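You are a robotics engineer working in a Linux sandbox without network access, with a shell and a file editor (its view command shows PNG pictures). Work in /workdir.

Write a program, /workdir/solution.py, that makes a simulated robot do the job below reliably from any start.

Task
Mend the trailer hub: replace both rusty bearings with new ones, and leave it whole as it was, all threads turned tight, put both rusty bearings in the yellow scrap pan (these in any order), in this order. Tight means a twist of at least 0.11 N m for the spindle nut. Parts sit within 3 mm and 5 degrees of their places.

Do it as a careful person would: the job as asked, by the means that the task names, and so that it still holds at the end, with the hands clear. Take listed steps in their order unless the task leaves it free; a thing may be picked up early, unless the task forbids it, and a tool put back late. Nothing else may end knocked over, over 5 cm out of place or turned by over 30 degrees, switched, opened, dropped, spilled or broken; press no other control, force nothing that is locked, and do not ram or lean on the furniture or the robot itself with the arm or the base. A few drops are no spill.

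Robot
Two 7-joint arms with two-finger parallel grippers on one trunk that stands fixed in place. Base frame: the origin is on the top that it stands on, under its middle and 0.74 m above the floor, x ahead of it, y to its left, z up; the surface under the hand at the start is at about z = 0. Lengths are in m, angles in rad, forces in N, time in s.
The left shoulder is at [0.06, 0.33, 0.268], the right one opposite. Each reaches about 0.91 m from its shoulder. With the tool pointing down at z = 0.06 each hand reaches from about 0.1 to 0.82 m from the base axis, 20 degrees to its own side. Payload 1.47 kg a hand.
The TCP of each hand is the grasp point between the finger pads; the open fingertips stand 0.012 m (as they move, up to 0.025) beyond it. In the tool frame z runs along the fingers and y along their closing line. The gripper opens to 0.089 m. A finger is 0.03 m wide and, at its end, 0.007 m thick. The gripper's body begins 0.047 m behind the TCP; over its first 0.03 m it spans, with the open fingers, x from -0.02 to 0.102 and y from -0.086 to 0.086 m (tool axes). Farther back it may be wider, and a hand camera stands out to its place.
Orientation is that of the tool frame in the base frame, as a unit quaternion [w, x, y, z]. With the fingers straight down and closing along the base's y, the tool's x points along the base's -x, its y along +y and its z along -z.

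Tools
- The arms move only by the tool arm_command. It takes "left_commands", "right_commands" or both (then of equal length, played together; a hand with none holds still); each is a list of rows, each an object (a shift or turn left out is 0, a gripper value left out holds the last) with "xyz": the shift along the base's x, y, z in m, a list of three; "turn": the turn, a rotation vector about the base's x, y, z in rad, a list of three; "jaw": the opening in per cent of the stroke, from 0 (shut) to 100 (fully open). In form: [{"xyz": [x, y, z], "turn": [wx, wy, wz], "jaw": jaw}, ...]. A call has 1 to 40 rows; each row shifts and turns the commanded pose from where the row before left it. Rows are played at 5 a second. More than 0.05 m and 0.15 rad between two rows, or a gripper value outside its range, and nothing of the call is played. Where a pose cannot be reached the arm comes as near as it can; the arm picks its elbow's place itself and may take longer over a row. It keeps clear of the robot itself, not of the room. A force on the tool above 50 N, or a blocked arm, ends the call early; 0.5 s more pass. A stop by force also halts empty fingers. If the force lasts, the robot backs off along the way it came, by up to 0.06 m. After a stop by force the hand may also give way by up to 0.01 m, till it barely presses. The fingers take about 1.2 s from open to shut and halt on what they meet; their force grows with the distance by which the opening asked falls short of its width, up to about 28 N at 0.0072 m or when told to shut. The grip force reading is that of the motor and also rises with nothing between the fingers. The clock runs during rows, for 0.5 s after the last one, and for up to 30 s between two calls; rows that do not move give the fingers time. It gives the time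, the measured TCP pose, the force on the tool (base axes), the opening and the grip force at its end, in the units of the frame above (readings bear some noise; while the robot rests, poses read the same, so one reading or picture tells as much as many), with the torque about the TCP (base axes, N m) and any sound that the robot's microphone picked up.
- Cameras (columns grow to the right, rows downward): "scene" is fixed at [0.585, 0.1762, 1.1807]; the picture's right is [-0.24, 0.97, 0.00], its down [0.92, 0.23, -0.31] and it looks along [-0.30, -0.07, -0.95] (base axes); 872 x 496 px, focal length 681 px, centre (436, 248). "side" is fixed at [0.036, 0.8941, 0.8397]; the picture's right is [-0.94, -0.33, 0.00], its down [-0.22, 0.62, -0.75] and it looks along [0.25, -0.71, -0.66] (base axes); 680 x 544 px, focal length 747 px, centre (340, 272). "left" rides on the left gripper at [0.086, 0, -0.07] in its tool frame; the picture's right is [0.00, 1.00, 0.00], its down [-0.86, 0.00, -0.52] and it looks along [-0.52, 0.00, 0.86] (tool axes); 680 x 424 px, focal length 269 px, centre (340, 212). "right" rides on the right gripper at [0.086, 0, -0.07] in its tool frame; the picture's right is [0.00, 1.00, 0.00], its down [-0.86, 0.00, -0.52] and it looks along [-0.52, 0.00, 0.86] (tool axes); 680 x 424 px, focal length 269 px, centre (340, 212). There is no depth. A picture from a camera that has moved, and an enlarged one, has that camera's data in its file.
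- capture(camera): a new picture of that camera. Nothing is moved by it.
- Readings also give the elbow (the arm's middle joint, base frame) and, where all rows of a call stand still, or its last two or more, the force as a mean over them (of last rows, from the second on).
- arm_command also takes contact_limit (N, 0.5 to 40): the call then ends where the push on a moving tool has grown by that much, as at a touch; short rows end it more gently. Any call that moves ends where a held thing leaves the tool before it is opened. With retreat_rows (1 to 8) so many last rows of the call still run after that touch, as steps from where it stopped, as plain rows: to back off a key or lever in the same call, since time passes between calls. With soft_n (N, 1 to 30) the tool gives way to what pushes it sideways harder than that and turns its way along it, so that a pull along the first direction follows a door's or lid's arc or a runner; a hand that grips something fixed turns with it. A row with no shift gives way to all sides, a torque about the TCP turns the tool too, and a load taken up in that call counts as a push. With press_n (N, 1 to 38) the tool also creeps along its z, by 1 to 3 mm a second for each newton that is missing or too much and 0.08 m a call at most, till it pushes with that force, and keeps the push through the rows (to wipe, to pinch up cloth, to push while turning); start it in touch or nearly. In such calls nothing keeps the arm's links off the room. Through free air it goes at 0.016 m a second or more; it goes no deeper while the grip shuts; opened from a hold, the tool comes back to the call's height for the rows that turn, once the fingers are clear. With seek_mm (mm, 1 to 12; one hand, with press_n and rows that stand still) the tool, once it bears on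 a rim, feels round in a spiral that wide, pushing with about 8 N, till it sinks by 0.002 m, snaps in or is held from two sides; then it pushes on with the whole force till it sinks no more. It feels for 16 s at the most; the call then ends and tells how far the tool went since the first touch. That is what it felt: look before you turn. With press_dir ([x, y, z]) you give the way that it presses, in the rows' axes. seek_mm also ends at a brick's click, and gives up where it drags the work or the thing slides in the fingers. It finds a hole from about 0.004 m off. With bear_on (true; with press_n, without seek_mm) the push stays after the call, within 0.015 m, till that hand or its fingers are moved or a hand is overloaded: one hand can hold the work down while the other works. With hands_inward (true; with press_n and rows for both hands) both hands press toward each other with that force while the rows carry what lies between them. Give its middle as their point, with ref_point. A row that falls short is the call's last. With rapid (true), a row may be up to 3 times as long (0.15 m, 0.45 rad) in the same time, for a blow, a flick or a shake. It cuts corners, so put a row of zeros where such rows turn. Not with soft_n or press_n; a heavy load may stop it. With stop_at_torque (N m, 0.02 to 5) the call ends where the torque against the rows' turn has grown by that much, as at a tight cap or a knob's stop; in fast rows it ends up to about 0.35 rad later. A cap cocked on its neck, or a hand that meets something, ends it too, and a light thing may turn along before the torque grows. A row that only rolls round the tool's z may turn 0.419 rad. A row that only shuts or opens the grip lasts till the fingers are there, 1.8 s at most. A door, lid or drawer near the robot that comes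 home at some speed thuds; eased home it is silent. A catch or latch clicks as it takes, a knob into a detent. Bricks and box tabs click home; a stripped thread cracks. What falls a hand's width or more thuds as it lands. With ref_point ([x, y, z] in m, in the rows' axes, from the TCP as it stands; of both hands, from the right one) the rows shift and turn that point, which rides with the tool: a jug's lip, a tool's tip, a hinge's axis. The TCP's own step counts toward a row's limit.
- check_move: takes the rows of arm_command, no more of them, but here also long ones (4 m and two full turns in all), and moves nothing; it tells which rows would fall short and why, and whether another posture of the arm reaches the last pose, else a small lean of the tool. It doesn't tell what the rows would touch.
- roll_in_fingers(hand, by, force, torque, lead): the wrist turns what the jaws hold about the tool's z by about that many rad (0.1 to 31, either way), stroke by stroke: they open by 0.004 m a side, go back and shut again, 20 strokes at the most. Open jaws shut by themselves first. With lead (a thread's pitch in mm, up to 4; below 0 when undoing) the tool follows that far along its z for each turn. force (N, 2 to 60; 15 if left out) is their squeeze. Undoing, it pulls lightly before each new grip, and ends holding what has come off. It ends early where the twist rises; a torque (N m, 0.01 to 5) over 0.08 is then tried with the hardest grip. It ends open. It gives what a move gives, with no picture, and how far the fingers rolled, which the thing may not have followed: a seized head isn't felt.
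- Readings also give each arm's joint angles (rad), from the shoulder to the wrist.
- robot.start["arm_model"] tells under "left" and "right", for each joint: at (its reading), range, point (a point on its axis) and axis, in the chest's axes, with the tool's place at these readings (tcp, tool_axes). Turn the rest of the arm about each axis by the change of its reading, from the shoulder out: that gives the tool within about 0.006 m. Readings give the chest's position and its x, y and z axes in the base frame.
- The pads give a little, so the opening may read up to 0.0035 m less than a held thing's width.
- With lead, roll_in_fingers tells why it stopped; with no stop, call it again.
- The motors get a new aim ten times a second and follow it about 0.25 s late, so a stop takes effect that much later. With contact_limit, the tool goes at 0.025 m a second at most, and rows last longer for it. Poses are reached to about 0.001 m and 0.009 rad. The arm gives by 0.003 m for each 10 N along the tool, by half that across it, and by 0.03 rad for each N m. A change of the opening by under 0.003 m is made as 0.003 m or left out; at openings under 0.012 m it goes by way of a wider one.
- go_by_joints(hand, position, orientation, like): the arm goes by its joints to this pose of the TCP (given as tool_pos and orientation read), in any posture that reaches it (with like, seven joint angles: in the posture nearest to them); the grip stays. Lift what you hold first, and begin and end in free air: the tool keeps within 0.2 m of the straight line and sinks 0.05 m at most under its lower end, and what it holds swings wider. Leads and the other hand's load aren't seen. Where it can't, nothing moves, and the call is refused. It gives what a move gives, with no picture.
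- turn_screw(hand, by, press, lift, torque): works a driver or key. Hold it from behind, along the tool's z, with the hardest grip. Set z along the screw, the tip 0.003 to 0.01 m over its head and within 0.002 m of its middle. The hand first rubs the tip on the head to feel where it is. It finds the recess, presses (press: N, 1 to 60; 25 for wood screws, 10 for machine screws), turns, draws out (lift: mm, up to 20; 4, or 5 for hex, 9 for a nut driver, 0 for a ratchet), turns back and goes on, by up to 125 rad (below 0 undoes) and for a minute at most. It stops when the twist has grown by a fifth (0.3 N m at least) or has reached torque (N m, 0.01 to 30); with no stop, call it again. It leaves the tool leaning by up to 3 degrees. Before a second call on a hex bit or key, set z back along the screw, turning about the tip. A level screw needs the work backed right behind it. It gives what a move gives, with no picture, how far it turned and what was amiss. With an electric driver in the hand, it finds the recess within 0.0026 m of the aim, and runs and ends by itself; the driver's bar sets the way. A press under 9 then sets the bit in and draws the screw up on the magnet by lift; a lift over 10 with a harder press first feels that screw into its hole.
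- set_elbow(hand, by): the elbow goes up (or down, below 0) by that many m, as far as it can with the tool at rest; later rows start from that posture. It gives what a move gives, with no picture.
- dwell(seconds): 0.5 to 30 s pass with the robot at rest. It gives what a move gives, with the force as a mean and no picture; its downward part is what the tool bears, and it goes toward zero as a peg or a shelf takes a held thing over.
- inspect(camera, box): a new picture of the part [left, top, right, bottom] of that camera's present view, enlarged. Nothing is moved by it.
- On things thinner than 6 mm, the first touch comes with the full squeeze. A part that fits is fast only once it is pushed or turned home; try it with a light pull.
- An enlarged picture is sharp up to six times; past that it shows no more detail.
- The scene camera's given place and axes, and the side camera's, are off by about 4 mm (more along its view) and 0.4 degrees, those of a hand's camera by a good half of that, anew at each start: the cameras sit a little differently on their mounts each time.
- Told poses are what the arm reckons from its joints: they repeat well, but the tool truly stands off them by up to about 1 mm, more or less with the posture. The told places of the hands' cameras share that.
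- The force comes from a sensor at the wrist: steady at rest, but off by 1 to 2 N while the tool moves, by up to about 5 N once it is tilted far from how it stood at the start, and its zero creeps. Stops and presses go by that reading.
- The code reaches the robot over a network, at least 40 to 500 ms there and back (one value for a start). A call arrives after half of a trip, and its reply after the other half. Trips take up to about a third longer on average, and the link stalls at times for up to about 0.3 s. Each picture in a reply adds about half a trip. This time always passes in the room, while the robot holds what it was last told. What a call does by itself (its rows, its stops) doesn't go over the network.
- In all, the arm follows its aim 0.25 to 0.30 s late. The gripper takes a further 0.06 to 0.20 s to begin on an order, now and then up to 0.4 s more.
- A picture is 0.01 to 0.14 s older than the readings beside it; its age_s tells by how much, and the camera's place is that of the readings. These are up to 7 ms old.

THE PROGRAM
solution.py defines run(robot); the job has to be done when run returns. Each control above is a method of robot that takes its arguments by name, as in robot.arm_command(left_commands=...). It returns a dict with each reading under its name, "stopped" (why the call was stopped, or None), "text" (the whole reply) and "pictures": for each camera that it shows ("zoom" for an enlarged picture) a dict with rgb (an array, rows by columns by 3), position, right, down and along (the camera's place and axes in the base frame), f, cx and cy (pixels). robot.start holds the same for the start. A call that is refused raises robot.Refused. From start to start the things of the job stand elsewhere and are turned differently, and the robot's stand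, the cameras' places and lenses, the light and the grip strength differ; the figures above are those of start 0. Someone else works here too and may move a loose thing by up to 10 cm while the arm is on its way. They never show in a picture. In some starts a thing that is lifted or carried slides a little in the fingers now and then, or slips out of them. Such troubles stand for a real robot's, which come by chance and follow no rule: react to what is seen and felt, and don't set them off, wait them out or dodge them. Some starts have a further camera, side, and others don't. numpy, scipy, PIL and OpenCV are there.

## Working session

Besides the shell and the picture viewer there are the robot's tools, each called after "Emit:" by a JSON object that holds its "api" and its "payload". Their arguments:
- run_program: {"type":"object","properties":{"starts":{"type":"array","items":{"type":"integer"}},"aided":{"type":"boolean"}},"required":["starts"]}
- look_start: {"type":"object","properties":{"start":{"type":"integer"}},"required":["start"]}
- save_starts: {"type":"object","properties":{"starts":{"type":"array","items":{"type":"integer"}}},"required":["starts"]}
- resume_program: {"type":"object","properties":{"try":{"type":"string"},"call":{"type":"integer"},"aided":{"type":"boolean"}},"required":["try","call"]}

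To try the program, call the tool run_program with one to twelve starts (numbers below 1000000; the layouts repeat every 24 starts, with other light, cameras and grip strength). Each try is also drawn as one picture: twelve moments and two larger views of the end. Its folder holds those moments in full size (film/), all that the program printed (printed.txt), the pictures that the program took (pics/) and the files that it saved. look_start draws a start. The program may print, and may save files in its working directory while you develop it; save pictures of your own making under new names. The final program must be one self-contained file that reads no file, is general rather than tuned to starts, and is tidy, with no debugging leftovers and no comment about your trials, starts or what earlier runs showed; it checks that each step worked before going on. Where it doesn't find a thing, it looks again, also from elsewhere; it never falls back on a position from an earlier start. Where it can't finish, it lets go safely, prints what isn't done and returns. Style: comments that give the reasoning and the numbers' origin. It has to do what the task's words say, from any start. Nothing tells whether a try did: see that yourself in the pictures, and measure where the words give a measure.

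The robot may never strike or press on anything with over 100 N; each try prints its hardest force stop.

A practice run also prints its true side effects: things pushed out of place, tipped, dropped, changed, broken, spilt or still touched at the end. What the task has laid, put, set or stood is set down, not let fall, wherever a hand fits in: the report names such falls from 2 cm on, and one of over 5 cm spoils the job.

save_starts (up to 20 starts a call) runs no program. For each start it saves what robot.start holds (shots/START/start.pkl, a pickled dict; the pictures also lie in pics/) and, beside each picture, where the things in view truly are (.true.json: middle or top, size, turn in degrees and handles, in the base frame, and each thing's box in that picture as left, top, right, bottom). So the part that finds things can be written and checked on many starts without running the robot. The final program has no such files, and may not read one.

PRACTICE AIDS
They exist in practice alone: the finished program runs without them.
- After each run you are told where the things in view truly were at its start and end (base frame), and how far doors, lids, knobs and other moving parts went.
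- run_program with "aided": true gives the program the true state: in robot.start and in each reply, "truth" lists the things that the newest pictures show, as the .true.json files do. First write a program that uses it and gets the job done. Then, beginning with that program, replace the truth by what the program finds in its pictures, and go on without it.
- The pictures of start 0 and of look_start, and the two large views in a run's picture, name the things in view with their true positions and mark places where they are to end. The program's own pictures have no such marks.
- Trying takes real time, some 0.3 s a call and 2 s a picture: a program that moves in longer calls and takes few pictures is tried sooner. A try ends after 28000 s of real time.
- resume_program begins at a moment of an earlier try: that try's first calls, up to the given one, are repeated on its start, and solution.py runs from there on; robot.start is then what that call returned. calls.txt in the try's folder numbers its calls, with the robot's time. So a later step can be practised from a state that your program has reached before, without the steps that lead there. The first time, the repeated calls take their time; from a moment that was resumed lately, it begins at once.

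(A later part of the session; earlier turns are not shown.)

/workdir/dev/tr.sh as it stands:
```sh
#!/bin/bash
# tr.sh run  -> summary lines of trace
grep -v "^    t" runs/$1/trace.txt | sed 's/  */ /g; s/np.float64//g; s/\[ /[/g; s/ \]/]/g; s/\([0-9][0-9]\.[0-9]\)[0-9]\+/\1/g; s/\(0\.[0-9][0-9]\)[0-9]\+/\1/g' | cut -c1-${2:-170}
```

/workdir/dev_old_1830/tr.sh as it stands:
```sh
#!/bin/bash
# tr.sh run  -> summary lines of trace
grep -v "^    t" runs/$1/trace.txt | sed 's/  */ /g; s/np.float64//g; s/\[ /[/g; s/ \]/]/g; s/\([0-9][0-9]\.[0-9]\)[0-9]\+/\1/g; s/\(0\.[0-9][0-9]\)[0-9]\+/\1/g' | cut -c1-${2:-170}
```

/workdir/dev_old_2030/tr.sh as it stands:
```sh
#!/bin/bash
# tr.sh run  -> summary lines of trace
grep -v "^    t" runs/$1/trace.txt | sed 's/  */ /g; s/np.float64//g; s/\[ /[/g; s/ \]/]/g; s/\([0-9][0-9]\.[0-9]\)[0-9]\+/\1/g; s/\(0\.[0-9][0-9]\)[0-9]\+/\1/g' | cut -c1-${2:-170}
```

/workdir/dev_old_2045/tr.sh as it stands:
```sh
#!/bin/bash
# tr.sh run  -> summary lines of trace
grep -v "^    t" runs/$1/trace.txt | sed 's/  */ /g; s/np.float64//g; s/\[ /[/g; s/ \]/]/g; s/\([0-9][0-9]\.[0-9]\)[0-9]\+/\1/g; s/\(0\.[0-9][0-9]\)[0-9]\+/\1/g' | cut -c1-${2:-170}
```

```bash
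cd /workdir; cat dev/p3_parts.py dev/p4_arm.py dev/p5_search.py
```

```text
# ---------------------------------------------------------------- the parts
# Sections in mm, measured in enlarged pictures of the parts; a loose part's origin is its middle.

def ring(half, marks=()):
    """A ring with two like faces, from the upper half of its section."""
    return Turned([(r, -z) for r, z in half[::-1]] + half, [(r, side * z) for r, z in marks for side in (-1, 1)])


BEARING = ring([(20.5, 8), (19.5, 9), (13.5, 9), (12.85, 8.1)], marks=[(15.4, 9), (16.4, 9)])
SPACER = ring([(16, 17), (13.5, 17), (12.85, 16.1)])
WASHER = ring([(18, 3), (10.8, 3), (10.3, 2.1)])
NUT = Nut(30, 15, 20)
CAP = Turned([(26.2, -25), (29.35, -25), (29.35, 19.5), (27.85, 23), (0, 25), (0, 15), (26.2, 15)])
HUB = Hub([(20.85, -27), (29.35, -27), (29.35, -23), (56, -23), (56, -15), (29.35, -15), (29.35, 19), (26, 19),
           (26, 26), (25, 27), (21.8, 27), (20.85, 25.8), (20.85, 19), (16.7, 19), (16.7, -15), (20.85, -15)],
          stud=[(0, -15), (5, -15), (5, 2), (4, 3), (0, 3)], pitch_radius=45)
SPINDLE = Turned([(0, 25), (33.7, 25), (33.7, 31), (16, 31), (16, 67), (12.5, 67), (12.5, 132.5), (10, 137),
                  (10, 152.5), (8, 155), (0, 155)])

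# The larger things have their origin on the table.
PLATE = Slab((-60, -80, 15), (60, 80, 25))
PLANK = Slab((-110, -340, -30), (110, 340, 15))    # reaching down into the table, as nothing gets under it
MAT = Slab((-100, -138, 15), (100, 130, 17))    # on the plank, with the stand beyond its +y edge
BOARD = Group([(PLANK, Pose()), (MAT, Pose())])
PAN_FLOOR = Slab((-50, -70, 0), (50, 70, 4))
PAN = Group([(PAN_FLOOR, Pose())]
            + [(wall, level_pose((0, 0, 0), yaw)) for yaw in (0, np.pi)
               for wall in (Slab((51, -75, 0), (55, 75, 28)), Slab((-55, 71, 0), (55, 75, 28)))])
# An A3 sheet on a prop that leans it back at 60 degrees.
LEAFLET = Group([(Slab((0, -210, -2), (297, 210, 0)), Pose([-0.06, 0, 0.008], turn([0, -np.pi / 3, 0])))])


# ---------------------------------------------------------------- one arm

class Trouble(Exception):
    """A step failed in a way that a new look and another try may mend."""


class Slipped(Trouble):
    """The part has left the fingers."""


class OutOfReach(Trouble):
    """The arm does not get to a pose."""


class Stuck(Exception):
    """There is nothing left to try."""


STILL = [{"xyz": [0, 0, 0]}]


def heading(tool):
    """The yaw, as tool_axes takes it, of a tool that may lean."""
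    x = swing(tool.axis, -UP) @ tool.R[:, 0]
    return float(np.arctan2(-x[1], -x[0]))


def rows_through(poses, step, turn_step=0.14):
    """Rows for arm_command that lead through the poses, none longer than the steps."""
    rows = []
    for a, b in zip(poses, poses[1:]):
        shift, by = b.p - a.p, turn_of(b.R @ a.R.T)
        n = int(max(np.linalg.norm(shift) / step, np.linalg.norm(by) / turn_step)) + 1
        rows += [{"xyz": (shift / n).tolist(), "turn": (by / n).tolist()}] * n
    return rows


def roll_rows(angle, step, rise=0.0):
    """Rows that turn the tool about the vertical, and lift it evenly meanwhile."""
    n = int(abs(angle) / step) + 1
    return [{"xyz": [0, 0, rise / n], "turn": [0, 0, angle / n]}] * n


class Arm:
    STROKE = 0.089
    GIVE = np.array([0.15, 0.15, 0.3]) * MM   # per newton, across and along the upright tool, from the robot's data
    EYE = np.array([0.086, 0, -0.07])         # the camera's place in the tool frame
    # The points of the hand that stand out most: fingertips, knuckles, camera and plug.
    OUTLINE = np.array([(0, 0, 12), (0, 80, -60), (0, -80, -60), (105, 0, -80), (-55, 0, -100)]) * MM

    def __init__(self, robot, name):
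        self.robot, self.name = robot, name
        self.foot = np.add(robot.start["arm_model"][name]["point"][0], robot.start["chest position"])[:2]
        self.side = np.sign(self.foot[1])
        self.posts = np.array([self.foot, self.foot * [1, -1], (0, 0)])   # both arms' feet and the mast between them
        self.snapped = False    # whether a snap has been heard since this was last cleared
        self.read(robot.start)
        self.mount = Mount(2.5 * MM, 0.005)
        self.first_view = self.look()
        self.held = None    # the part in the fingers
        self.hold = None    # its pose in the tool's frame
        self.zero = self.force    # the force when the hand was last known to touch nothing

    def read(self, reply):
        w, x, y, z = reply[self.name + "_orientation"]
        self.pose = Pose(reply[self.name + "_tool_pos"], Rotation.from_quat([x, y, z, w]).as_matrix())
        self.force = np.array(reply[self.name + "_wrist_force"])
        self.torque = np.array(reply[self.name + "_torque"])
        self.width = reply[self.name + "_grip_width"]
        self.joints = reply[self.name + "_joint angles"]
        self.elbow = reply[self.name + "_elbow"]
        self.snapped |= "snap" in reply["text"]

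    @property
    def load(self):
        """Where the held part is."""
        return self.pose @ self.hold

    def cloud(self):
        """Points over the hand and what it holds, in the tool's frame."""
        carried = [self.hold.to_world(thinned(self.held.shape.surface, 3000))] if self.held else []
        return np.vstack([hand_points(self.width)] + carried)

    def play(self, rows, **options):
        """Play rows, and tell whether a force or torque stopped them."""
        for first in range(0, len(rows), 40):
            reply = self.robot.arm_command(**{self.name + "_commands": rows[first:first + 40]}, **options)
            self.read(reply)
            trace(self, reply, rows[first:first + 40], options)  #DBG
            if self.held and ("left the tool" in reply["text"] or self.width < 0.7 * self.held.width):
                raise Slipped(f"the {self.held.name} left the fingers")
            if reply["stopped"] and "blocked" in reply["stopped"]:
                raise Trouble(f"the {self.name} arm is blocked")
            if reply["stopped"]:
                return True
            if "out of reach" in reply["text"]:
                raise OutOfReach(f"the {self.name} hand fell short of its place")
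        return False

    def set_jaws(self, width):
        self.play([{"jaw": float(np.clip(100 * width / self.STROKE, 0, 100))}])

    def rest(self):
        """Stand still for the mean of a few force readings."""
        self.play(STILL * 3)
        return self.force

    def shift(self, by, step=10 * MM, **options):
        return self.play(rows_through([self.pose, self.pose.moved(by)], step), **options)

    def probe(self, depth):
        """The force after a short step down, or up if below 0. It is read at rest, where it is true to 0.2 N."""
        self.play([{"xyz": [0, 0, -depth]}] + STILL * 3)
        return self.force

    def ease(self, zero, axes=(1, 1, 1)):
        """Give way to what pushes the tool, until the force is within 1 N of zero along the axes."""
        for _ in range(4):
            push = (self.force - zero) * axes
            if np.linalg.norm(push) < 1:
                return
            self.play([{"xyz": (push * self.GIVE).tolist()}] + STILL * 3)

    def settle(self, goal):
        """Take up what a move in free air has left between the tool and its goal.

        Every move overshoots by some 0.3 mm, so a small remainder is only halved.
        """
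        for _ in range(3):
            miss, by = goal.p - self.pose.p, turn_of(goal.R @ self.pose.R.T)
            if np.linalg.norm(miss) < 0.5 * MM and np.linalg.norm(by) < 0.012:
                return
            share = 0.5 if np.linalg.norm(miss) < 1.2 * MM else 0.9
            rows = rows_through([self.pose, self.pose.moved(share * miss, share * by)], 10 * MM)
            if self.play(rows, contact_limit=10):
                break
        if np.linalg.norm(goal.p - self.pose.p) > 2 * MM or np.linalg.norm(goal.R - self.pose.R) > 0.04:
            raise Trouble(f"the {self.name} hand does not get to its place")

    def sink(self, floor, zero):
        """Go down until the tool bears on something with 4 N, or to the height floor; tell whether it bears.

        While the tool moves its force is off by up to 2 N, so a stop counts only once a probe at rest confirms it.
        A push from the side is a chamfer leading the way, and is followed.
        """
        for _ in range(10):
            if not self.shift(min(floor - self.pose.p[2], 0) * UP, 2 * MM, contact_limit=4):
                if self.rest()[2] - zero[2] < 1:
                    return False
            for _ in range(4):
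                push = self.probe(1 * MM) - zero
                if np.linalg.norm(push[:2]) > 1.5:
                    self.ease(zero, (1, 1, 0))
                    push = self.force - zero
                if push[2] > 4:
                    return True
                if push[2] < 1:
                    break
        return True

    def bearing_of(self, tool):
        """The direction from the arm's foot to its wrist, 0.2 m behind the TCP."""
        x, y = (tool.p - 0.2 * tool.axis)[:2] - self.foot
        return np.arctan2(y, x)

    def winding(self, tool):
        """About what the last joint reads: 0 with the camera facing away from the arm's foot, its stops near pi."""
        return wrap(heading(tool) - self.bearing_of(tool) - np.pi)

    def unwound(self, point):
        """The yaw at which the last joint is in the middle of its range, with the tool upright over a point."""
        return self.bearing_of(Pose(point, tool_axes(0))) + np.pi

    @property
    def contorted(self):
        """Whether the joints have wandered from the plain posture, by a wrist turned over or a twisted upper arm."""
        return abs(wrap(self.side * self.joints[6] - self.winding(self.pose))) > 1.2 or abs(self.joints[2]) > 1.3

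    def go_by_joints(self, goal):
        """Go to a pose in the plain posture: upper arm upright, forearm level, hand down."""
        like = [-self.side * self.bearing_of(goal), 0, 0, 1.6, 0, 1.6, self.side * self.winding(goal)]
        x, y, z, w = Rotation.from_matrix(goal.R).as_quat().tolist()
        self.read(self.robot.go_by_joints(hand=self.name, position=goal.p.tolist(), orientation=[w, x, y, z],
                                          like=[float(angle) for angle in like]))
        log("  JOINTS", self.name, self.pose.p, np.array(self.joints))  #DBG

    def lift_elbow(self, height):
        if self.elbow[2] < height - 0.03:
            self.read(self.robot.set_elbow(hand=self.name, by=height - self.elbow[2]))
            log("  ELBOW", self.name, self.pose.p, np.array(self.elbow), np.array(self.joints))  #DBG

    def strain(self, tool):
        """How awkward a pose is, from 0.

        It counts the tool's lean, the last joint's turn, a wrist too near, too far or up against the other arm,
        and a hand too near a post: the robot keeps it 0.07 m off their middles.
        """
        reach, apart, _ = np.linalg.norm((tool.p - 0.2 * tool.axis)[:2] - self.posts, axis=1)
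        winding = abs(self.winding(tool))
        room = np.linalg.norm(tool.to_world(self.OUTLINE)[:, None, :2] - self.posts, axis=2).min()
        return (np.pi - tool.tilt + 0.1 * winding ** 2 + 20 * max(winding - 2.4, 0) + 100 * max(0.085 - room, 0)
                + 30 * max(0.22 - reach, 0) + 15 * max(reach - 0.55, 0) + 30 * max(0.25 - apart, 0))

    def path(self, goal):
        """Poses along a line on which TCP and wrist stay off the arm's foot, and the last joint off its stops."""
        start = self.pose
        wound = self.side * self.joints[6] + wrap(self.winding(start) - self.side * self.joints[6])
        roll = self.winding(goal) - wound + wrap(self.bearing_of(goal) - self.bearing_of(start))
        count = int(max(np.linalg.norm(goal.p - start.p) / 0.02, abs(roll) / 0.12,
                        np.linalg.norm(goal.axis - start.axis) / 0.1)) + 2
        poses = []
        for t in np.linspace(0, 1, count):
            axis = unit(start.axis + t * (goal.axis - start.axis))
            pose = Pose(start.p + t * (goal.p - start.p), swing(-UP, axis) @ tool_axes(heading(start) + t * roll))
            for back, wanted in ((0, 0.2), (0.2, 0.24)):
                first, last, now = [(each.p - back * each.axis)[:2] - self.foot for each in (start, goal, pose)]
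                least = np.minimum(np.linalg.norm([first, last], axis=1), wanted) @ [1 - t, t]
                pose.p[:2] += unit(now) * max(least - np.linalg.norm(now), 0)
            poses.append(pose)
        return poses

    def can_follow(self, poses):
        """Ask the robot whether it reaches a way through the poses, thinned out to what one call takes."""
        rows = rows_through([self.pose, *thinned(np.array(poses), 39)], np.inf, np.inf)
        text = self.robot.check_move(**{self.name + "_commands": rows})["text"]
        if "fall short" in text: log("   check", self.name, poses[-1].p, round(heading(poses[-1]), 2), round(np.pi - poses[-1].tilt, 2), text[:260])  #DBG
        return "fall short" not in text

    def look(self, point=None, size=np.inf):
        """A picture from the hand's camera, enlarged to show so many metres around a point."""
        if point is None:
            picture = self.robot.capture(camera=self.name)["pictures"][self.name]
        else:
            point = self.first_view.tool.to_world(self.pose.to_local(point))
            picture = self.robot.inspect(camera=self.name, box=self.first_view.box_around(point, size))["pictures"]["zoom"]
        return View(picture, self.mount, self.pose, self.width)


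# ---------------------------------------------------------------- searching

def find_fixture(views, shape, paint, painted, reach, yaws):
    """Find a thing that stands flat on the table by its colour, then by its outline; None if it does not show.

    painted: points of it, in its own frame, that have the colour. reach: how far their middle may be from a patch's.
    """
    painted = thinned(painted, 200)
    middle, step = painted.mean(axis=0), reach / 12
    shifts = square_grid(reach, step)
    best, best_score = None, 0.25
    for view in views:
        for patch in view.patches(paint, middle[2], np.prod(np.ptp(painted[:, :2], axis=0)) / 6):
            tries = []
            for yaw in yaws:
                pose = level_pose(patch - turn(yaw * UP) @ middle, yaw)
                scores = scan(view, shape, pose, shifts, 0.7 * step)
                tries.append((scores.max(), pose.moved(shifts[np.argmax(scores)])))
            for _, pose in sorted(tries, key=lambda t: -t[0])[:2]:
                pose = fit([view], shape, pose, [step, step, 0, 0, 0, yaws[1] - yaws[0]], windows=(step / MM, 3, 1.5))
                score = match([view], shape, pose, slack=1.5 * MM) * view.share_of(paint, pose.to_world(painted))
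                if score > best_score and on_table(pose.p):
                    best, best_score = pose, score
    return best


class Relief:
    """The height of whatever stands on the table, in cells of 2 mm."""

    CELL, CORNER, SIZE = 2 * MM, np.array([-0.3, -1.0]), np.array([650, 1000])

    def __init__(self, bodies, margin=0.0):
        self.heights = np.zeros(self.SIZE, np.float32)
        for shape, pose in bodies:
            points = pose.to_world(shape.surface)
            np.maximum.at(self.heights, self.cells(points), points[:, 2].astype(np.float32))
        size = 2 * int(round(margin / self.CELL)) + 1
        self.heights = cv2.dilate(self.heights, cv2.getStructuringElement(cv2.MORPH_ELLIPSE, (size, size)))

    def cells(self, points):
        return tuple(np.clip(((points[:, :2] - self.CORNER) / self.CELL).astype(int), 0, self.SIZE - 1).T)

    def under(self, points):
        return self.heights[self.cells(points)]

    def room(self, points):
        """How far the points are, in the level, from anything that stands."""
        return self.CELL * cv2.distanceTransform(np.uint8(self.heights == 0), cv2.DIST_L2, 5)[self.cells(points)]

    def gap(self, points):
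        """How far the points could sink before the first of them touches."""
        return float((points[:, 2] - self.under(points)).min())


def attitudes(part):
    """The ways in which a part may have come to lie: flat, on an edge or on its side, and upside down if that shows."""
    tilts = (0, 0.4, 0.8, 1.2, np.pi / 2) + (() if part.reversible else (2.2, 2.7, np.pi))
    for tilt in tilts:
        headings = np.arange(0, 2 * np.pi, np.pi / 6) if 0 < tilt < np.pi else [0.0]
        spins = np.arange(0, part.period, np.pi / 12 if len(headings) == 1 else np.pi / 6) if part.period else [0.0]
        for heading_, spin in itertools.product(headings, spins):
            yield turn(heading_ * UP) @ turn([0, tilt, 0]) @ turn(spin * UP)


def sightings(view, part, middle, ground, others):
    """Where a picture of the table around a point may show a part, as (score, pose), the best first."""
    spots = middle * [1, 1, 0] + square_grid(0.18, 2.5 * MM)
    spots[:, 2] = ground.under(spots)
    spots = spots[view.shows(spots) & on_table(spots)]
    if not len(spots):
        return []
    # Most of the table is bare, so only the spots with most edges around them are tried.
    spots = spots[np.argsort(-view.cornered(spots + part.shape.top * UP, part.shape.radius, others))[:1500]]
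    tries = []
    for tile in np.unique(np.floor(spots[:, :2] / 0.12), axis=0):
        near = spots[np.all(np.floor(spots[:, :2] / 0.12) == tile, axis=1)]
        for R in attitudes(part):
            pose = Pose(near.mean(axis=0) - (part.shape.surface @ R[2]).min() * UP, R)
            scores = scan(view, part.shape, pose, near - near.mean(axis=0), max(1.2 * MM, part.shape.radius / 20))
            tries.append((scores.max(), pose.moved(near[np.argmax(scores)] - near.mean(axis=0))))
    found = []
    for _, pose in sorted(tries, key=lambda t: -t[0]):
        if len(found) < 8 and sum(np.linalg.norm(pose.p - other.p) < 0.02 for _, other in found) < 3:
            pose = fit([view], part.shape, pose, part.spread(3 * MM, 1 * MM, 0.2 if pose.tilt else 0.02),
                       windows=(2, 1.2, 0.7), axes=pose.R)
            found.append((match([view], part.shape, pose, slack=0.5 * MM), pose))
    return sorted(found, key=lambda t: -t[0])


def newcomers(before, after, known, radius):
    """Points where a thing of about a radius has appeared between two pictures of the fixed camera.

    Shadows come and go with the parts, so only a change of hue or a brightening counts.
    """
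    change = np.subtract(*[np.log(cv2.blur(view.rgb, (3, 3)).astype(np.float32) + 20) for view in (after, before)])
    change -= np.median(change, axis=(0, 1))
    brighter = change.mean(axis=2)
    changed = (np.linalg.norm(change - brighter[..., None], axis=2) > 0.12) | (brighter > 0.3)
    changed = cv2.morphologyEx(np.uint8(changed & ~after.covered(known, 8)), cv2.MORPH_CLOSE, np.ones((5, 5)))
    _, _, stats, middles = cv2.connectedComponentsWithStats(changed)
    return [p for area, p in zip(stats[1:, 4], after.on_plane(middles[1:], 0.025))
            if on_table(p) and 0.1 < area / (np.pi * (radius * after.pixels_per_metre(p)) ** 2) < 4]


def loose_match(views, shape, pose, others):
    """The match of an outline that may give a little in each view: the told poses are off by 1 mm, each its own way."""
    nearest = [fit([view], shape, pose, [1 * MM] * 3 + [0.01] * 3, others, (1.2, 0.8, 0.4)) for view in views]
    return min(match([view], shape, near, others, 0.4 * MM) for view, near in zip(views, nearest))


def support(shape, pose, others):
    """How far a shape is from resting on the table or on other bodies; below 0 it is sunk into them."""
    points = pose.to_world(thinned(shape.surface, 1500))
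    return min([points[:, 2].min()] + [other.distance(place.to_local(points)).min() for other, place in others])


def closest_match(views, part, point, others):
    """The pose near a point in which a part best matches some close views, as (score, pose)."""
    step = max(2.5 * MM, part.shape.radius / 12)
    shifts = np.vstack([square_grid(10 * step, step) + z * UP for z in np.arange(-6, 7) * step])
    tries = []
    for R in attitudes(part):
        scores = sum(scan(view, part.shape, Pose(point, R), shifts, 0.6 * step) for view in views)
        tries.append((scores.max(), Pose(point + shifts[np.argmax(scores)], R)))
    found, tilts = [], []
    for rank, (_, pose) in enumerate(sorted(tries, key=lambda t: -t[0])):
        # The best of every tilt is followed up too: a cap upside down looks much like one that stands.
        if rank < 6 or round(pose.tilt, 1) not in tilts:
            tilts.append(round(pose.tilt, 1))
            for windows in ((1.2 * step / MM, 2, 1.2), (1.2, 0.8)):
                pose = fit(views, part.shape, pose, part.spread(step, step, 0.2), others, windows, pose.R)
            # Heights are seen to some 2 mm. Beyond that, what floats or is sunk loses 0.06 of its score for each mm.
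            doubt = 60 * max(abs(min(support(part.shape, pose, others), 6 * MM)) - 2 * MM, 0)
            found.append((loose_match(views, part.shape, pose, others) - doubt, pose))
    return max(found, key=lambda t: t[0])


def levelled(part, pose, ground):
    """A pose that is about flat on level ground, set exactly so; any other stays as it is."""
    end = np.sign(pose.axis[2])
    flat = Pose(pose.p, swing(pose.axis, end * UP) @ pose.R)
    outline = flat.to_world(part.shape.surface)
    under = ground.under(outline[outline[:, 2] < outline[:, 2].min() + 2.5 * MM])
    if abs(pose.axis[2]) < np.cos(0.15) or np.ptp(under) > 0.5 * MM:
        return pose
    return flat.raised(under.mean() - outline[:, 2].min())


def seating(view, part, stand, others):
    """How a part best matches on the spindle, by its height in its lead-in and its turn, as (score, pose)."""
    heights = np.arange(0, part.lead_in + 0.1 * MM, 0.5 * MM)[:, None] * UP
    tries = []
    for spin in np.linspace(-0.5, 0.5, 31) * part.period if part.period else [0.0]:
        pose = level_pose(stand.p + part.seat * UP, part.pose.yaw + spin)
        scores = scan(view, part.shape, pose.moved(heights[-1]), heights - heights[-1], 0.5 * MM, others)
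        tries.append((scores.max(), pose.moved(heights[np.argmax(scores)])))
    pose = max(tries, key=lambda t: t[0])[1]
    # The stand may have slid a little, so the score is that of the outline pulled sideways onto the edges.
    near = fit([view], part.shape, pose, [0.5 * MM, 0.5 * MM, 0, 0, 0, 0], others, windows=(0.8, 0.4))
    return match([view], part.shape, near, others, 0.5 * MM), pose
```

```bash
cd /workdir; ls runs | tail -30; for s in 72 76 80; do echo == $s; dev/tr.sh 034_start$s 200 | grep -n -i "TROUBLE\|STEP\|DROP\|pan" | tail -22; done
```

```text
032_start63
032_start65
032_start66
032_start68
032_start70
032_start71
033_start48
033_start49
033_start50
033_start55
033_start56
033_start57
033_start58
033_start60
033_start62
033_start64
033_start67
033_start69
034_start72
034_start73
034_start74
034_start75
034_start76
034_start77
034_start78
034_start79
034_start80
034_start81
034_start82
034_start83
== 72
355:TROUBLE the rusty inner bearing left the fingers
359:PAN [540.8 -170.4 0.00] 0.00 0.58
366:PAN [540.8 -169.8 0.00] 0.00 0.43
370:STEP putting the rusty outer bearing in the pan
372:PAN [540.5 -170.4 0.00] 0.00 0.60
376:PAN [541.2 -169.9 0.00] 0.00 0.43
377:TROUBLE there is no room to put the rusty outer bearing down
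387:PAN [540.6 -170.2 0.00] 0.00 0.58
391:PAN [541.1 -169.9 0.00] 0.00 0.41
392:TROUBLE there is no room to put the rusty outer bearing down
402:PAN [540.7 -170.3 0.00] 0.00 0.58
406:PAN [541.4 -169.9 0.00] 0.00 0.42
407:TROUBLE there is no room to put the rusty outer bearing down
417:PAN [540.7 -170.0 0.00] 0.00 0.57
421:PAN [541.0 -169.7 0.00] 0.00 0.42
422:TROUBLE there is no room to put the rusty outer bearing down
432:PAN [540.7 -170.4 0.00] 0.00 0.58
436:PAN [541.0 -169.9 0.00] 0.00 0.41
437:TROUBLE there is no room to put the rusty outer bearing down
447:PAN [541.0 -170.2 0.00] 0.00 0.58
451:PAN [541.2 -169.8 0.00] 0.00 0.45
452:TROUBLE there is no room to put the rusty outer bearing down
== 76
387:STEP putting the rusty inner bearing in the pan
389:PAN [540.9 -268.2 0.] -3.141 0.49
393:PAN [542.3 -268.5 0.00] -3.138 0.43
397:STEP putting the rusty outer bearing in the pan
399:PAN [541.1 -267.8 0.00] -3.14 0.49
403:PAN [541.9 -268.5 0.00] 3.137 0.42
404:TROUBLE there is no room to put the rusty outer bearing down
414:PAN [541.3 -267.7 0.00] 3.141 0.51
418:PAN [542.4 -268.3 0.00] -3.139 0.42
419:TROUBLE there is no room to put the rusty outer bearing down
430:PAN [540.9 -267.7 0.00] 3.139 0.49
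434:PAN [541.8 -268.2 0.00] 3.14 0.41
435:TROUBLE there is no room to put the rusty outer bearing down
445:PAN [541.2 -268.7 0.00] 3.135 0.50
449:PAN [541.8 -268.9 0.00] -3.138 0.44
450:TROUBLE there is no room to put the rusty outer bearing down
461:PAN [540.7 -268.4 0.00] 3.138 0.50
465:PAN [542.0 -268.9 0.00] 3.14 0.42
466:TROUBLE there is no room to put the rusty outer bearing down
476:PAN [540.9 -268.8 0.00] 3.137 0.49
480:PAN [541.6 -268.9 0.00] 3.137 0.43
481:TROUBLE there is no room to put the rusty outer bearing down
== 80
347:STEP putting the rusty inner bearing in the pan
349:PAN [539.5 -268.2 0.] 0.00 0.50
353:PAN [540.4 -268.6 0.00] 0.00 0.42
357:STEP putting the rusty outer bearing in the pan
359:PAN [539.7 -268.1 0.00] 0.00 0.52
363:PAN [540.3 -268.4 0.00] 0.00 0.43
364:TROUBLE there is no room to put the rusty outer bearing down
374:PAN [539.3 -267.7 0.00] 0.00 0.53
378:PAN [540.9 -268.4 0.00] 0.00 0.42
379:TROUBLE there is no room to put the rusty outer bearing down
389:PAN [539.2 -267.8 0.00] -0.00 0.51
393:PAN [540.0 -268.5 0.00] -0.00 0.39
394:TROUBLE there is no room to put the rusty outer bearing down
404:PAN [539.2 -267.8 0.00] 0.00 0.53
408:PAN [539.9 -268.3 0.00] 0.00 0.40
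409:TROUBLE there is no room to put the rusty outer bearing down
419:PAN [539.9 -268.0 0.00] 0.00 0.54
423:PAN [539.9 -268.7 0.00] -0.00 0.40
424:TROUBLE there is no room to put the rusty outer bearing down
434:PAN [539.5 -268.0 0.00] -0.00 0.52
438:PAN [539.9 -268.5 0.00] 0.00 0.41
439:TROUBLE there is no room to put the rusty outer bearing down
```

```bash
cd /workdir; for s in 72 76 80; do echo == $s; dev/tr.sh 034_start$s 220 | grep -n "" | awk -F: -v s=$s '{a[NR]=$0} /STEP putting the rusty inner/{st=NR} END{for(i=st;i<st+42;i++)print a[i]}'; done; for r in runs/03[34]_*; do echo $r $(grep "CONFIRM rusty" $r/trace.txt | tail -4 | sed 's/  */ /g' | cut -c9-60 | tr '\n' '|'); done
```

```text
== 72
349:STEP putting the rusty inner bearing in the pan
350: CHOSE right [0.54 -0.17 0.14] yaw -2.62 tilt 0.0 cost 0.5
351:PAN [540.7 -170.4 0.00] 0.00 0.58
352: CHOSE right [0.26 -0.08 0.04] yaw -2.33 tilt 0.0 cost 0.0
353:CONFIRM rusty inner bearing [262.2 -85.3 24.5] [2.577 -2.589 0.89] 0.86
354: CHOSE right [0.54 -0.17 0.07] yaw -2.62 tilt 0.0 cost 0.0
355:TROUBLE the rusty inner bearing left the fingers
356: TRUTH rusty bearing (0.26, -0.08, 0.02) 122.0 0
357:REVIEW rusty outer bearing [-1. 3. 0.] 0.83
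358: CHOSE right [0.54 -0.17 0.14] yaw -2.62 tilt 0.0 cost 0.5
359:PAN [540.8 -170.4 0.00] 0.00 0.58
360: CHOSE right [0.27 -0.09 0.10] yaw -2.09 tilt 0.0 cost 0.0
361: CHOSE right [0.27 -0.09 0.10] yaw 2.62 tilt 0.0 cost 0.19
362:EXAMINED rusty inner bearing [276.0 -89.8 24.] [263.9 -84.6 24.7] tilt 0.01 score 0.82 rust 1.0
363: CHOSE right [0.26 -0.08 0.04] yaw -2.36 tilt 0.0 cost 0.0
364:CONFIRM rusty inner bearing [263.8 -84.7 24.5] [-0.10 -0.03 0.57] 0.87
365: CHOSE right [0.54 -0.17 0.07] yaw -2.62 tilt 0.0 cost 0.0
366:PAN [540.8 -169.8 0.00] 0.00 0.43
367: CHOSE right [0.54 -0.2 0.03] yaw -2.09 tilt 0.0 cost 0.16
368:CONFIRM rusty inner bearing [542.5 -199.7 13.6] [1.102 -0.98 0.68] 0.82
369: TRUTH rusty bearing (0.54, -0.19, 0.01) 135.0 0
370:STEP putting the rusty outer bearing in the pan
371: CHOSE right [0.54 -0.17 0.14] yaw -2.62 tilt 0.0 cost 0.0
372:PAN [540.5 -170.4 0.00] 0.00 0.60
373: CHOSE right [0.34 -0.00 0.04] yaw -2.34 tilt 0.0 cost 0.0
374:CONFIRM rusty outer bearing [342.5 -4.088 26.6] [1.68 -1.767 0.70] 0.76
375: CHOSE right [0.54 -0.17 0.07] yaw -2.62 tilt 0.0 cost 0.0
376:PAN [541.2 -169.9 0.00] 0.00 0.43
377:TROUBLE there is no room to put the rusty outer bearing down
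378: TRUTH rusty bearing (0.54, -0.17, 0.05) -139.0 0
379: CHOSE right [0.34 0.11 0.04] yaw -2.62 tilt 0.0 cost 0.63
380:CONFIRM rusty outer bearing [341.6 116.8 26.6] [0.94 -0.47 0.60] 0.77
381: CHOSE right [0.34 0.11 0.10] yaw -2.09 tilt 0.0 cost 0.0
382: CHOSE right [0.34 0.11 0.10] yaw 2.62 tilt 0.0 cost 0.23
383:EXAMINED rusty outer bearing [341.6 116.8 26.] [341.8 116.5 26.8] tilt 0.00 score 0.69 rust 1.0
384:REVIEW rusty inner bearing [-4. 4. 0.] 0.89
385:REVIEW rusty outer bearing [-3. 5. 0.] 0.81
386: CHOSE right [0.54 -0.17 0.14] yaw -2.62 tilt 0.0 cost 0.5
387:PAN [540.6 -170.2 0.00] 0.00 0.58
388: CHOSE right [0.34 0.11 0.04] yaw -2.09 tilt 0.0 cost 0.0
389:CONFIRM rusty outer bearing [341.7 116.3 26.6] [-0.09 -0.13 0.69] 0.77
390: CHOSE right [0.54 -0.17 0.07] yaw -2.62 tilt 0.0 cost 0.0
== 76
387:STEP putting the rusty inner bearing in the pan
388: CHOSE right [0.54 -0.26 0.14] yaw 3.14 tilt 0.0 cost 0.5
389:PAN [540.9 -268.2 0.] -3.141 0.49
390: CHOSE right [0.24 -0.18 0.04] yaw -2.37 tilt 0.0 cost 0.0
391:CONFIRM rusty inner bearing [242.4 -178.5 24.3] [0.68 2.029 0.70] 0.89
392: CHOSE right [0.54 -0.26 0.08] yaw 3.14 tilt 0.0 cost 0.3
393:PAN [542.3 -268.5 0.00] -3.138 0.43
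394: CHOSE right [0.54 -0.29 0.03] yaw -2.09 tilt 0.01 cost 0.27
395:CONFIRM rusty inner bearing [543.1 -298.1 13.5] [-0.19 0.52 0.53] 0.82
396: TRUTH rusty bearing (0.54, -0.29, 0.01) -45.0 0
397:STEP putting the rusty outer bearing in the pan
398: CHOSE right [0.54 -0.26 0.14] yaw 3.14 tilt 0.0 cost 0.0
399:PAN [541.1 -267.8 0.00] -3.14 0.49
400: CHOSE right [0.22 -0.08 0.04] yaw -2.11 tilt 0.0 cost 0.0
401:CONFIRM rusty outer bearing [222.3 -78.2 26.4] [0.87 1.944 0.45] 0.87
402: CHOSE right [0.54 -0.26 0.09] yaw 3.14 tilt 0.0 cost 0.4
403:PAN [541.9 -268.5 0.00] 3.137 0.42
404:TROUBLE there is no room to put the rusty outer bearing down
405: TRUTH rusty bearing (0.54, -0.26, 0.07) -149.0 0
406: CHOSE right [0.34 0.02 0.04] yaw -2.62 tilt 0.0 cost 0.67
407:CONFIRM rusty outer bearing [341.4 19.7 26.6] [-0.59 0.26 0.61] 0.87
408: CHOSE right [0.34 0.02 0.10] yaw -2.09 tilt 0.0 cost 0.0
409: CHOSE right [0.34 0.02 0.10] yaw 2.62 tilt 0.0 cost 0.2
410:EXAMINED rusty outer bearing [341.4 19.7 26.] [341.4 19.8 26.6] tilt 0.01 score 0.79 rust 1.0
411:REVIEW rusty inner bearing [-5. 0. 0.] 0.88
412:REVIEW rusty outer bearing [-6. -1. 0.] 0.82
413: CHOSE right [0.54 -0.26 0.14] yaw 3.14 tilt 0.0 cost 0.5
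414:PAN [541.3 -267.7 0.00] 3.141 0.51
415: CHOSE right [0.34 0.02 0.04] yaw -2.36 tilt 0.0 cost 0.0
416:CONFIRM rusty outer bearing [341.3 19.9 26.5] [-0.14 0.07 0.51] 0.85
417: CHOSE right [0.54 -0.26 0.09] yaw 3.14 tilt 0.0 cost 0.4
418:PAN [542.4 -268.3 0.00] -3.139 0.42
419:TROUBLE there is no room to put the rusty outer bearing down
420: TRUTH new blue bearing (0.24, 0.25, 0.12) 68.0 0
421: TRUTH rusty bearing (0.54, -0.26, 0.07) -165.0 0
422: CHOSE right [0.34 0.02 0.04] yaw -2.62 tilt 0.0 cost 0.67
423:CONFIRM rusty outer bearing [341.6 19.5 26.5] [0.09 0.63 0.59] 0.85
424: CHOSE right [0.34 0.02 0.10] yaw -2.09 tilt 0.0 cost 0.0
425: CHOSE right [0.34 0.02 0.10] yaw 2.62 tilt 0.0 cost 0.2
426:EXAMINED rusty outer bearing [341.6 19.5 26.] [341.5 19.3 26.3] tilt 0.01 score 0.79 rust 1.0
427:REVIEW rusty inner bearing [-6. 0. 0.] 0.91
428:REVIEW rusty outer bearing [-5. -1. 0.] 0.82
== 80
347:STEP putting the rusty inner bearing in the pan
348: CHOSE right [0.53 -0.27 0.14] yaw 3.14 tilt 0.0 cost 0.5
349:PAN [539.5 -268.2 0.] 0.00 0.50
350: CHOSE right [0.24 -0.17 0.04] yaw -2.37 tilt 0.0 cost 0.0
351:CONFIRM rusty inner bearing [239.2 -178.3 24.4] [-1.263 0.61 0.74] 0.91
352: CHOSE right [0.54 -0.26 0.07] yaw 3.14 tilt 0.0 cost 0.0
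353:PAN [540.4 -268.6 0.00] 0.00 0.42
354: CHOSE right [0.54 -0.29 0.03] yaw -2.09 tilt 0.0 cost 0.25
355:CONFIRM rusty inner bearing [540.0 -297.9 13.5] [-0.81 1.074 0.55] 0.86
356: TRUTH rusty bearing (0.54, -0.29, 0.01) -45.0 0
357:STEP putting the rusty outer bearing in the pan
358: CHOSE right [0.54 -0.26 0.14] yaw 3.14 tilt 0.0 cost 0.0
359:PAN [539.7 -268.1 0.00] 0.00 0.52
360: CHOSE right [0.33 -0.1 0.04] yaw -2.37 tilt 0.0 cost 0.0
361:CONFIRM rusty outer bearing [337.7 -98.3 26.4] [-1.438 1.366 0.63] 0.87
362: CHOSE right [0.54 -0.26 0.07] yaw 3.14 tilt 0.0 cost 0.0
363:PAN [540.3 -268.4 0.00] 0.00 0.43
364:TROUBLE there is no room to put the rusty outer bearing down
365: TRUTH rusty bearing (0.53, -0.26, 0.05) -134.0 0
366: CHOSE right [0.34 0.02 0.04] yaw -2.61 tilt 0.0 cost 0.67
367:CONFIRM rusty outer bearing [339.0 20.3 26.4] [-0.31 1.302 0.48] 0.87
368: CHOSE right [0.33 0.02 0.10] yaw -2.09 tilt 0.0 cost 0.0
369: CHOSE right [0.33 0.02 0.10] yaw 2.62 tilt 0.0 cost 0.2
370:EXAMINED rusty outer bearing [339.0 20.3 26.] [339.1 20.0 25.9] tilt 0.00 score 0.78 rust 1.0
371:REVIEW rusty inner bearing [5. -19. 0.] 0.83
372:REVIEW rusty outer bearing [3. -14. 0.] 0.85
373: CHOSE right [0.54 -0.26 0.14] yaw 3.14 tilt 0.0 cost 0.5
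374:PAN [539.3 -267.7 0.00] 0.00 0.53
375: CHOSE right [0.33 0.02 0.04] yaw -2.36 tilt 0.0 cost 0.0
376:CONFIRM rusty outer bearing [338.9 20.2 26.6] [-0.14 0.18 0.64] 0.88
377: CHOSE right [0.53 -0.26 0.07] yaw 3.14 tilt 0.0 cost 0.0
378:PAN [540.9 -268.4 0.00] 0.00 0.42
379:TROUBLE there is no room to put the rusty outer bearing down
380: TRUTH rusty bearing (0.53, -0.26, 0.05) -149.0 0
381: CHOSE right [0.34 0.01 0.04] yaw -2.62 tilt 0.0 cost 0.67
382:CONFIRM rusty outer bearing [338.9 19.8 26.6] [-0.66 1.188 0.67] 0.87
383: CHOSE right [0.33 0.02 0.10] yaw -2.09 tilt 0.0 cost 0.0
384: CHOSE right [0.33 0.02 0.10] yaw 2.62 tilt 0.0 cost 0.2
385:EXAMINED rusty outer bearing [338.9 19.8 26.] [339.2 19.4 26.9] tilt 0.00 score 0.78 rust 1.0
386:REVIEW rusty inner bearing [4. -19. 0.] 0.89
387:REVIEW rusty outer bearing [3. -14. 0.] 0.85
388: CHOSE right [0.54 -0.26 0.14] yaw 3.14 tilt 0.0 cost 0.5
runs/033_start48 rusty inner bearing [338.634 18.814 26.593] [-1.022 |rusty inner bearing [ 539.348 -137.093 13.605] [-0.9|rusty outer bearing [296.425 149.551 26.615] [-1.804|rusty outer bearing [ 538.275 -198.643 13.575] [-0.8|
runs/033_start49
runs/033_start50 rusty inner bearing [ 338.238 -179.893 24.665] [-1.8|rusty inner bearing [ 543.223 -237.097 13.727] [-0.4|rusty outer bearing [ 256.787 -179.87 24.789] [-1.91|rusty outer bearing [ 542.936 -297.743 13.754] [-1.0|
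runs/033_start55 rusty inner bearing [ 356.36 -198.511 24.788] [-0.23|rusty inner bearing [ 541.922 -238.247 13.866] [0.08|rusty outer bearing [221.898 -82.54 26.892] [0.795 2|rusty outer bearing [ 541.146 -299.382 13.816] [ 0.2|
runs/033_start56 rusty outer bearing [ 340.588 -100.083 25.631] [-0.1|rusty inner bearing [ 241.273 -179.561 23.926] [ 0.4|
runs/033_start57 rusty inner bearing [257.509 6.725 26.722] [-0.635 -|rusty inner bearing [ 539.298 -187.947 13.759] [-0.8|rusty outer bearing [317.113 147.811 26.649] [-1.198|rusty outer bearing [ 538.765 -249.67 13.823] [-0.77|
runs/033_start58 rusty inner bearing [ 237.164 -180.321 24.379] [-2.6|rusty inner bearing [ 538.426 -237.819 13.513] [-0.4|rusty outer bearing [318.107 -60.376 26.749] [-1.092|rusty outer bearing [ 538.919 -298.807 13.484] [-0.4|
runs/033_start60
runs/033_start62
runs/033_start64 rusty inner bearing [339.321 -99.255 26.528] [-1.378|rusty inner bearing [ 543.71 -237.342 13.591] [-0.62|rusty outer bearing [218.807 -98.193 26.691] [-1.514|rusty outer bearing [ 542.984 -296.273 13.726] [-0.4|
runs/033_start67 rusty inner bearing [ 237.26 -179.152 24.751] [-0.98|rusty inner bearing [ 538.574 -238.165 13.896] [-0.7|rusty outer bearing [317.244 -61.028 26.728] [-1.766|rusty outer bearing [ 537.578 -297.259 14.065] [-1.1|
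runs/033_start69 rusty inner bearing [ 242.039 -179.924 24.504] [-0.5|rusty inner bearing [ 540.494 -238.074 13.353] [0.49|rusty outer bearing [339.5 100.303 26.584] [0.433 0.|rusty outer bearing [ 542.319 -298.156 13.408] [ 0.4|
runs/034_start72 rusty outer bearing [341.951 116.489 26.656] [-0.33 |rusty outer bearing [341.271 117.216 26.802] [ 1.001|rusty outer bearing [341.505 117.1 26.765] [-0.214 0|rusty outer bearing [342.24 116.428 26.574] [ 0.852 |
runs/034_start73 rusty inner bearing [ 546.503 -238.701 13.348] [ 0.6|rusty outer bearing [341.255 37.779 26.574] [0.726 0|rusty outer bearing [365.644 0.598 26.65 ] [-0.172 0|rusty outer bearing [ 542.437 -299.861 13.546] [ 0.7|
runs/034_start74 rusty outer bearing [ 259.378 -182.388 23.866] [-0.3|rusty inner bearing [ 339.446 -180.992 23.517] [-0.5|
runs/034_start75 rusty outer bearing [238.95 252.951 27.896] [-2.181 |rusty outer bearing [337.904 135.151 26.702] [-1.111|rusty outer bearing [338.259 135.289 26.968] [0.355 |rusty outer bearing [ 537.373 -197.804 13.703] [-0.7|
runs/034_start76 rusty outer bearing [341.088 19.906 26.22 ] [-0.017 |rusty outer bearing [340.983 20.057 26.356] [-0.479 |rusty outer bearing [340.996 20.01 26.364] [-0.296 -|rusty outer bearing [341.183 20.006 26.336] [-0.111 |
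runs/034_start77 rusty inner bearing [ 280.831 -302.681 24.357] [ 1.1|rusty inner bearing [ 540.376 -239.445 13.314] [-0.6|rusty outer bearing [221.927 13.773 26.423] [-1.57 -|rusty outer bearing [ 541.352 -298.979 13.59 ] [ 0.0|
runs/034_start78 rusty inner bearing [338.489 -97.913 26.452] [-0.105|rusty inner bearing [ 539.068 -236.976 13.594] [-1.1|rusty outer bearing [279.595 -43.317 26.582] [-0.916|rusty outer bearing [ 539.366 -297.144 13.638] [-1.1|
runs/034_start79 rusty inner bearing [ 280.012 -184.934 24.652] [ 1.1|rusty inner bearing [ 542.195 -240.477 13.727] [ 0.5|rusty outer bearing [261.187 -64.393 26.822] [ 1.139|rusty outer bearing [ 541.205 -300.561 13.77 ] [ 0.9|
runs/034_start80 rusty outer bearing [338.877 20.16 26.583] [-0.126 0|rusty outer bearing [338.483 19.091 26.552] [-0.924 |rusty outer bearing [338.325 18.827 26.544] [-0.544 |rusty outer bearing [339.937 20.353 26.551] [-0.781 |
runs/034_start81 rusty inner bearing [259.596 6.154 26.393] [ 2.342 -|rusty inner bearing [ 541.309 -191.315 13.666] [1. 0|rusty outer bearing [321.107 146.393 26.757] [ 1.586|rusty outer bearing [ 542.072 -251.464 13.632] [ 0.6|
runs/034_start82 rusty inner bearing [ 539.547 -238.424 13.639] [-0.7|rusty outer bearing [257.413 -98.959 26.645] [-1.262|rusty outer bearing [ 303.569 -128.715 26.728] [-0.0|rusty outer bearing [ 538.538 -297.466 13.691] [-0.5|
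runs/034_start83 rusty inner bearing [ 321.304 -179.05 24.329] [0.167|rusty inner bearing [ 544.798 -237.816 13.772] [0.20|rusty outer bearing [320.283 -59.31 26.566] [0.227 1|rusty outer bearing [ 545.311 -298.082 13.708] [0.01|
```

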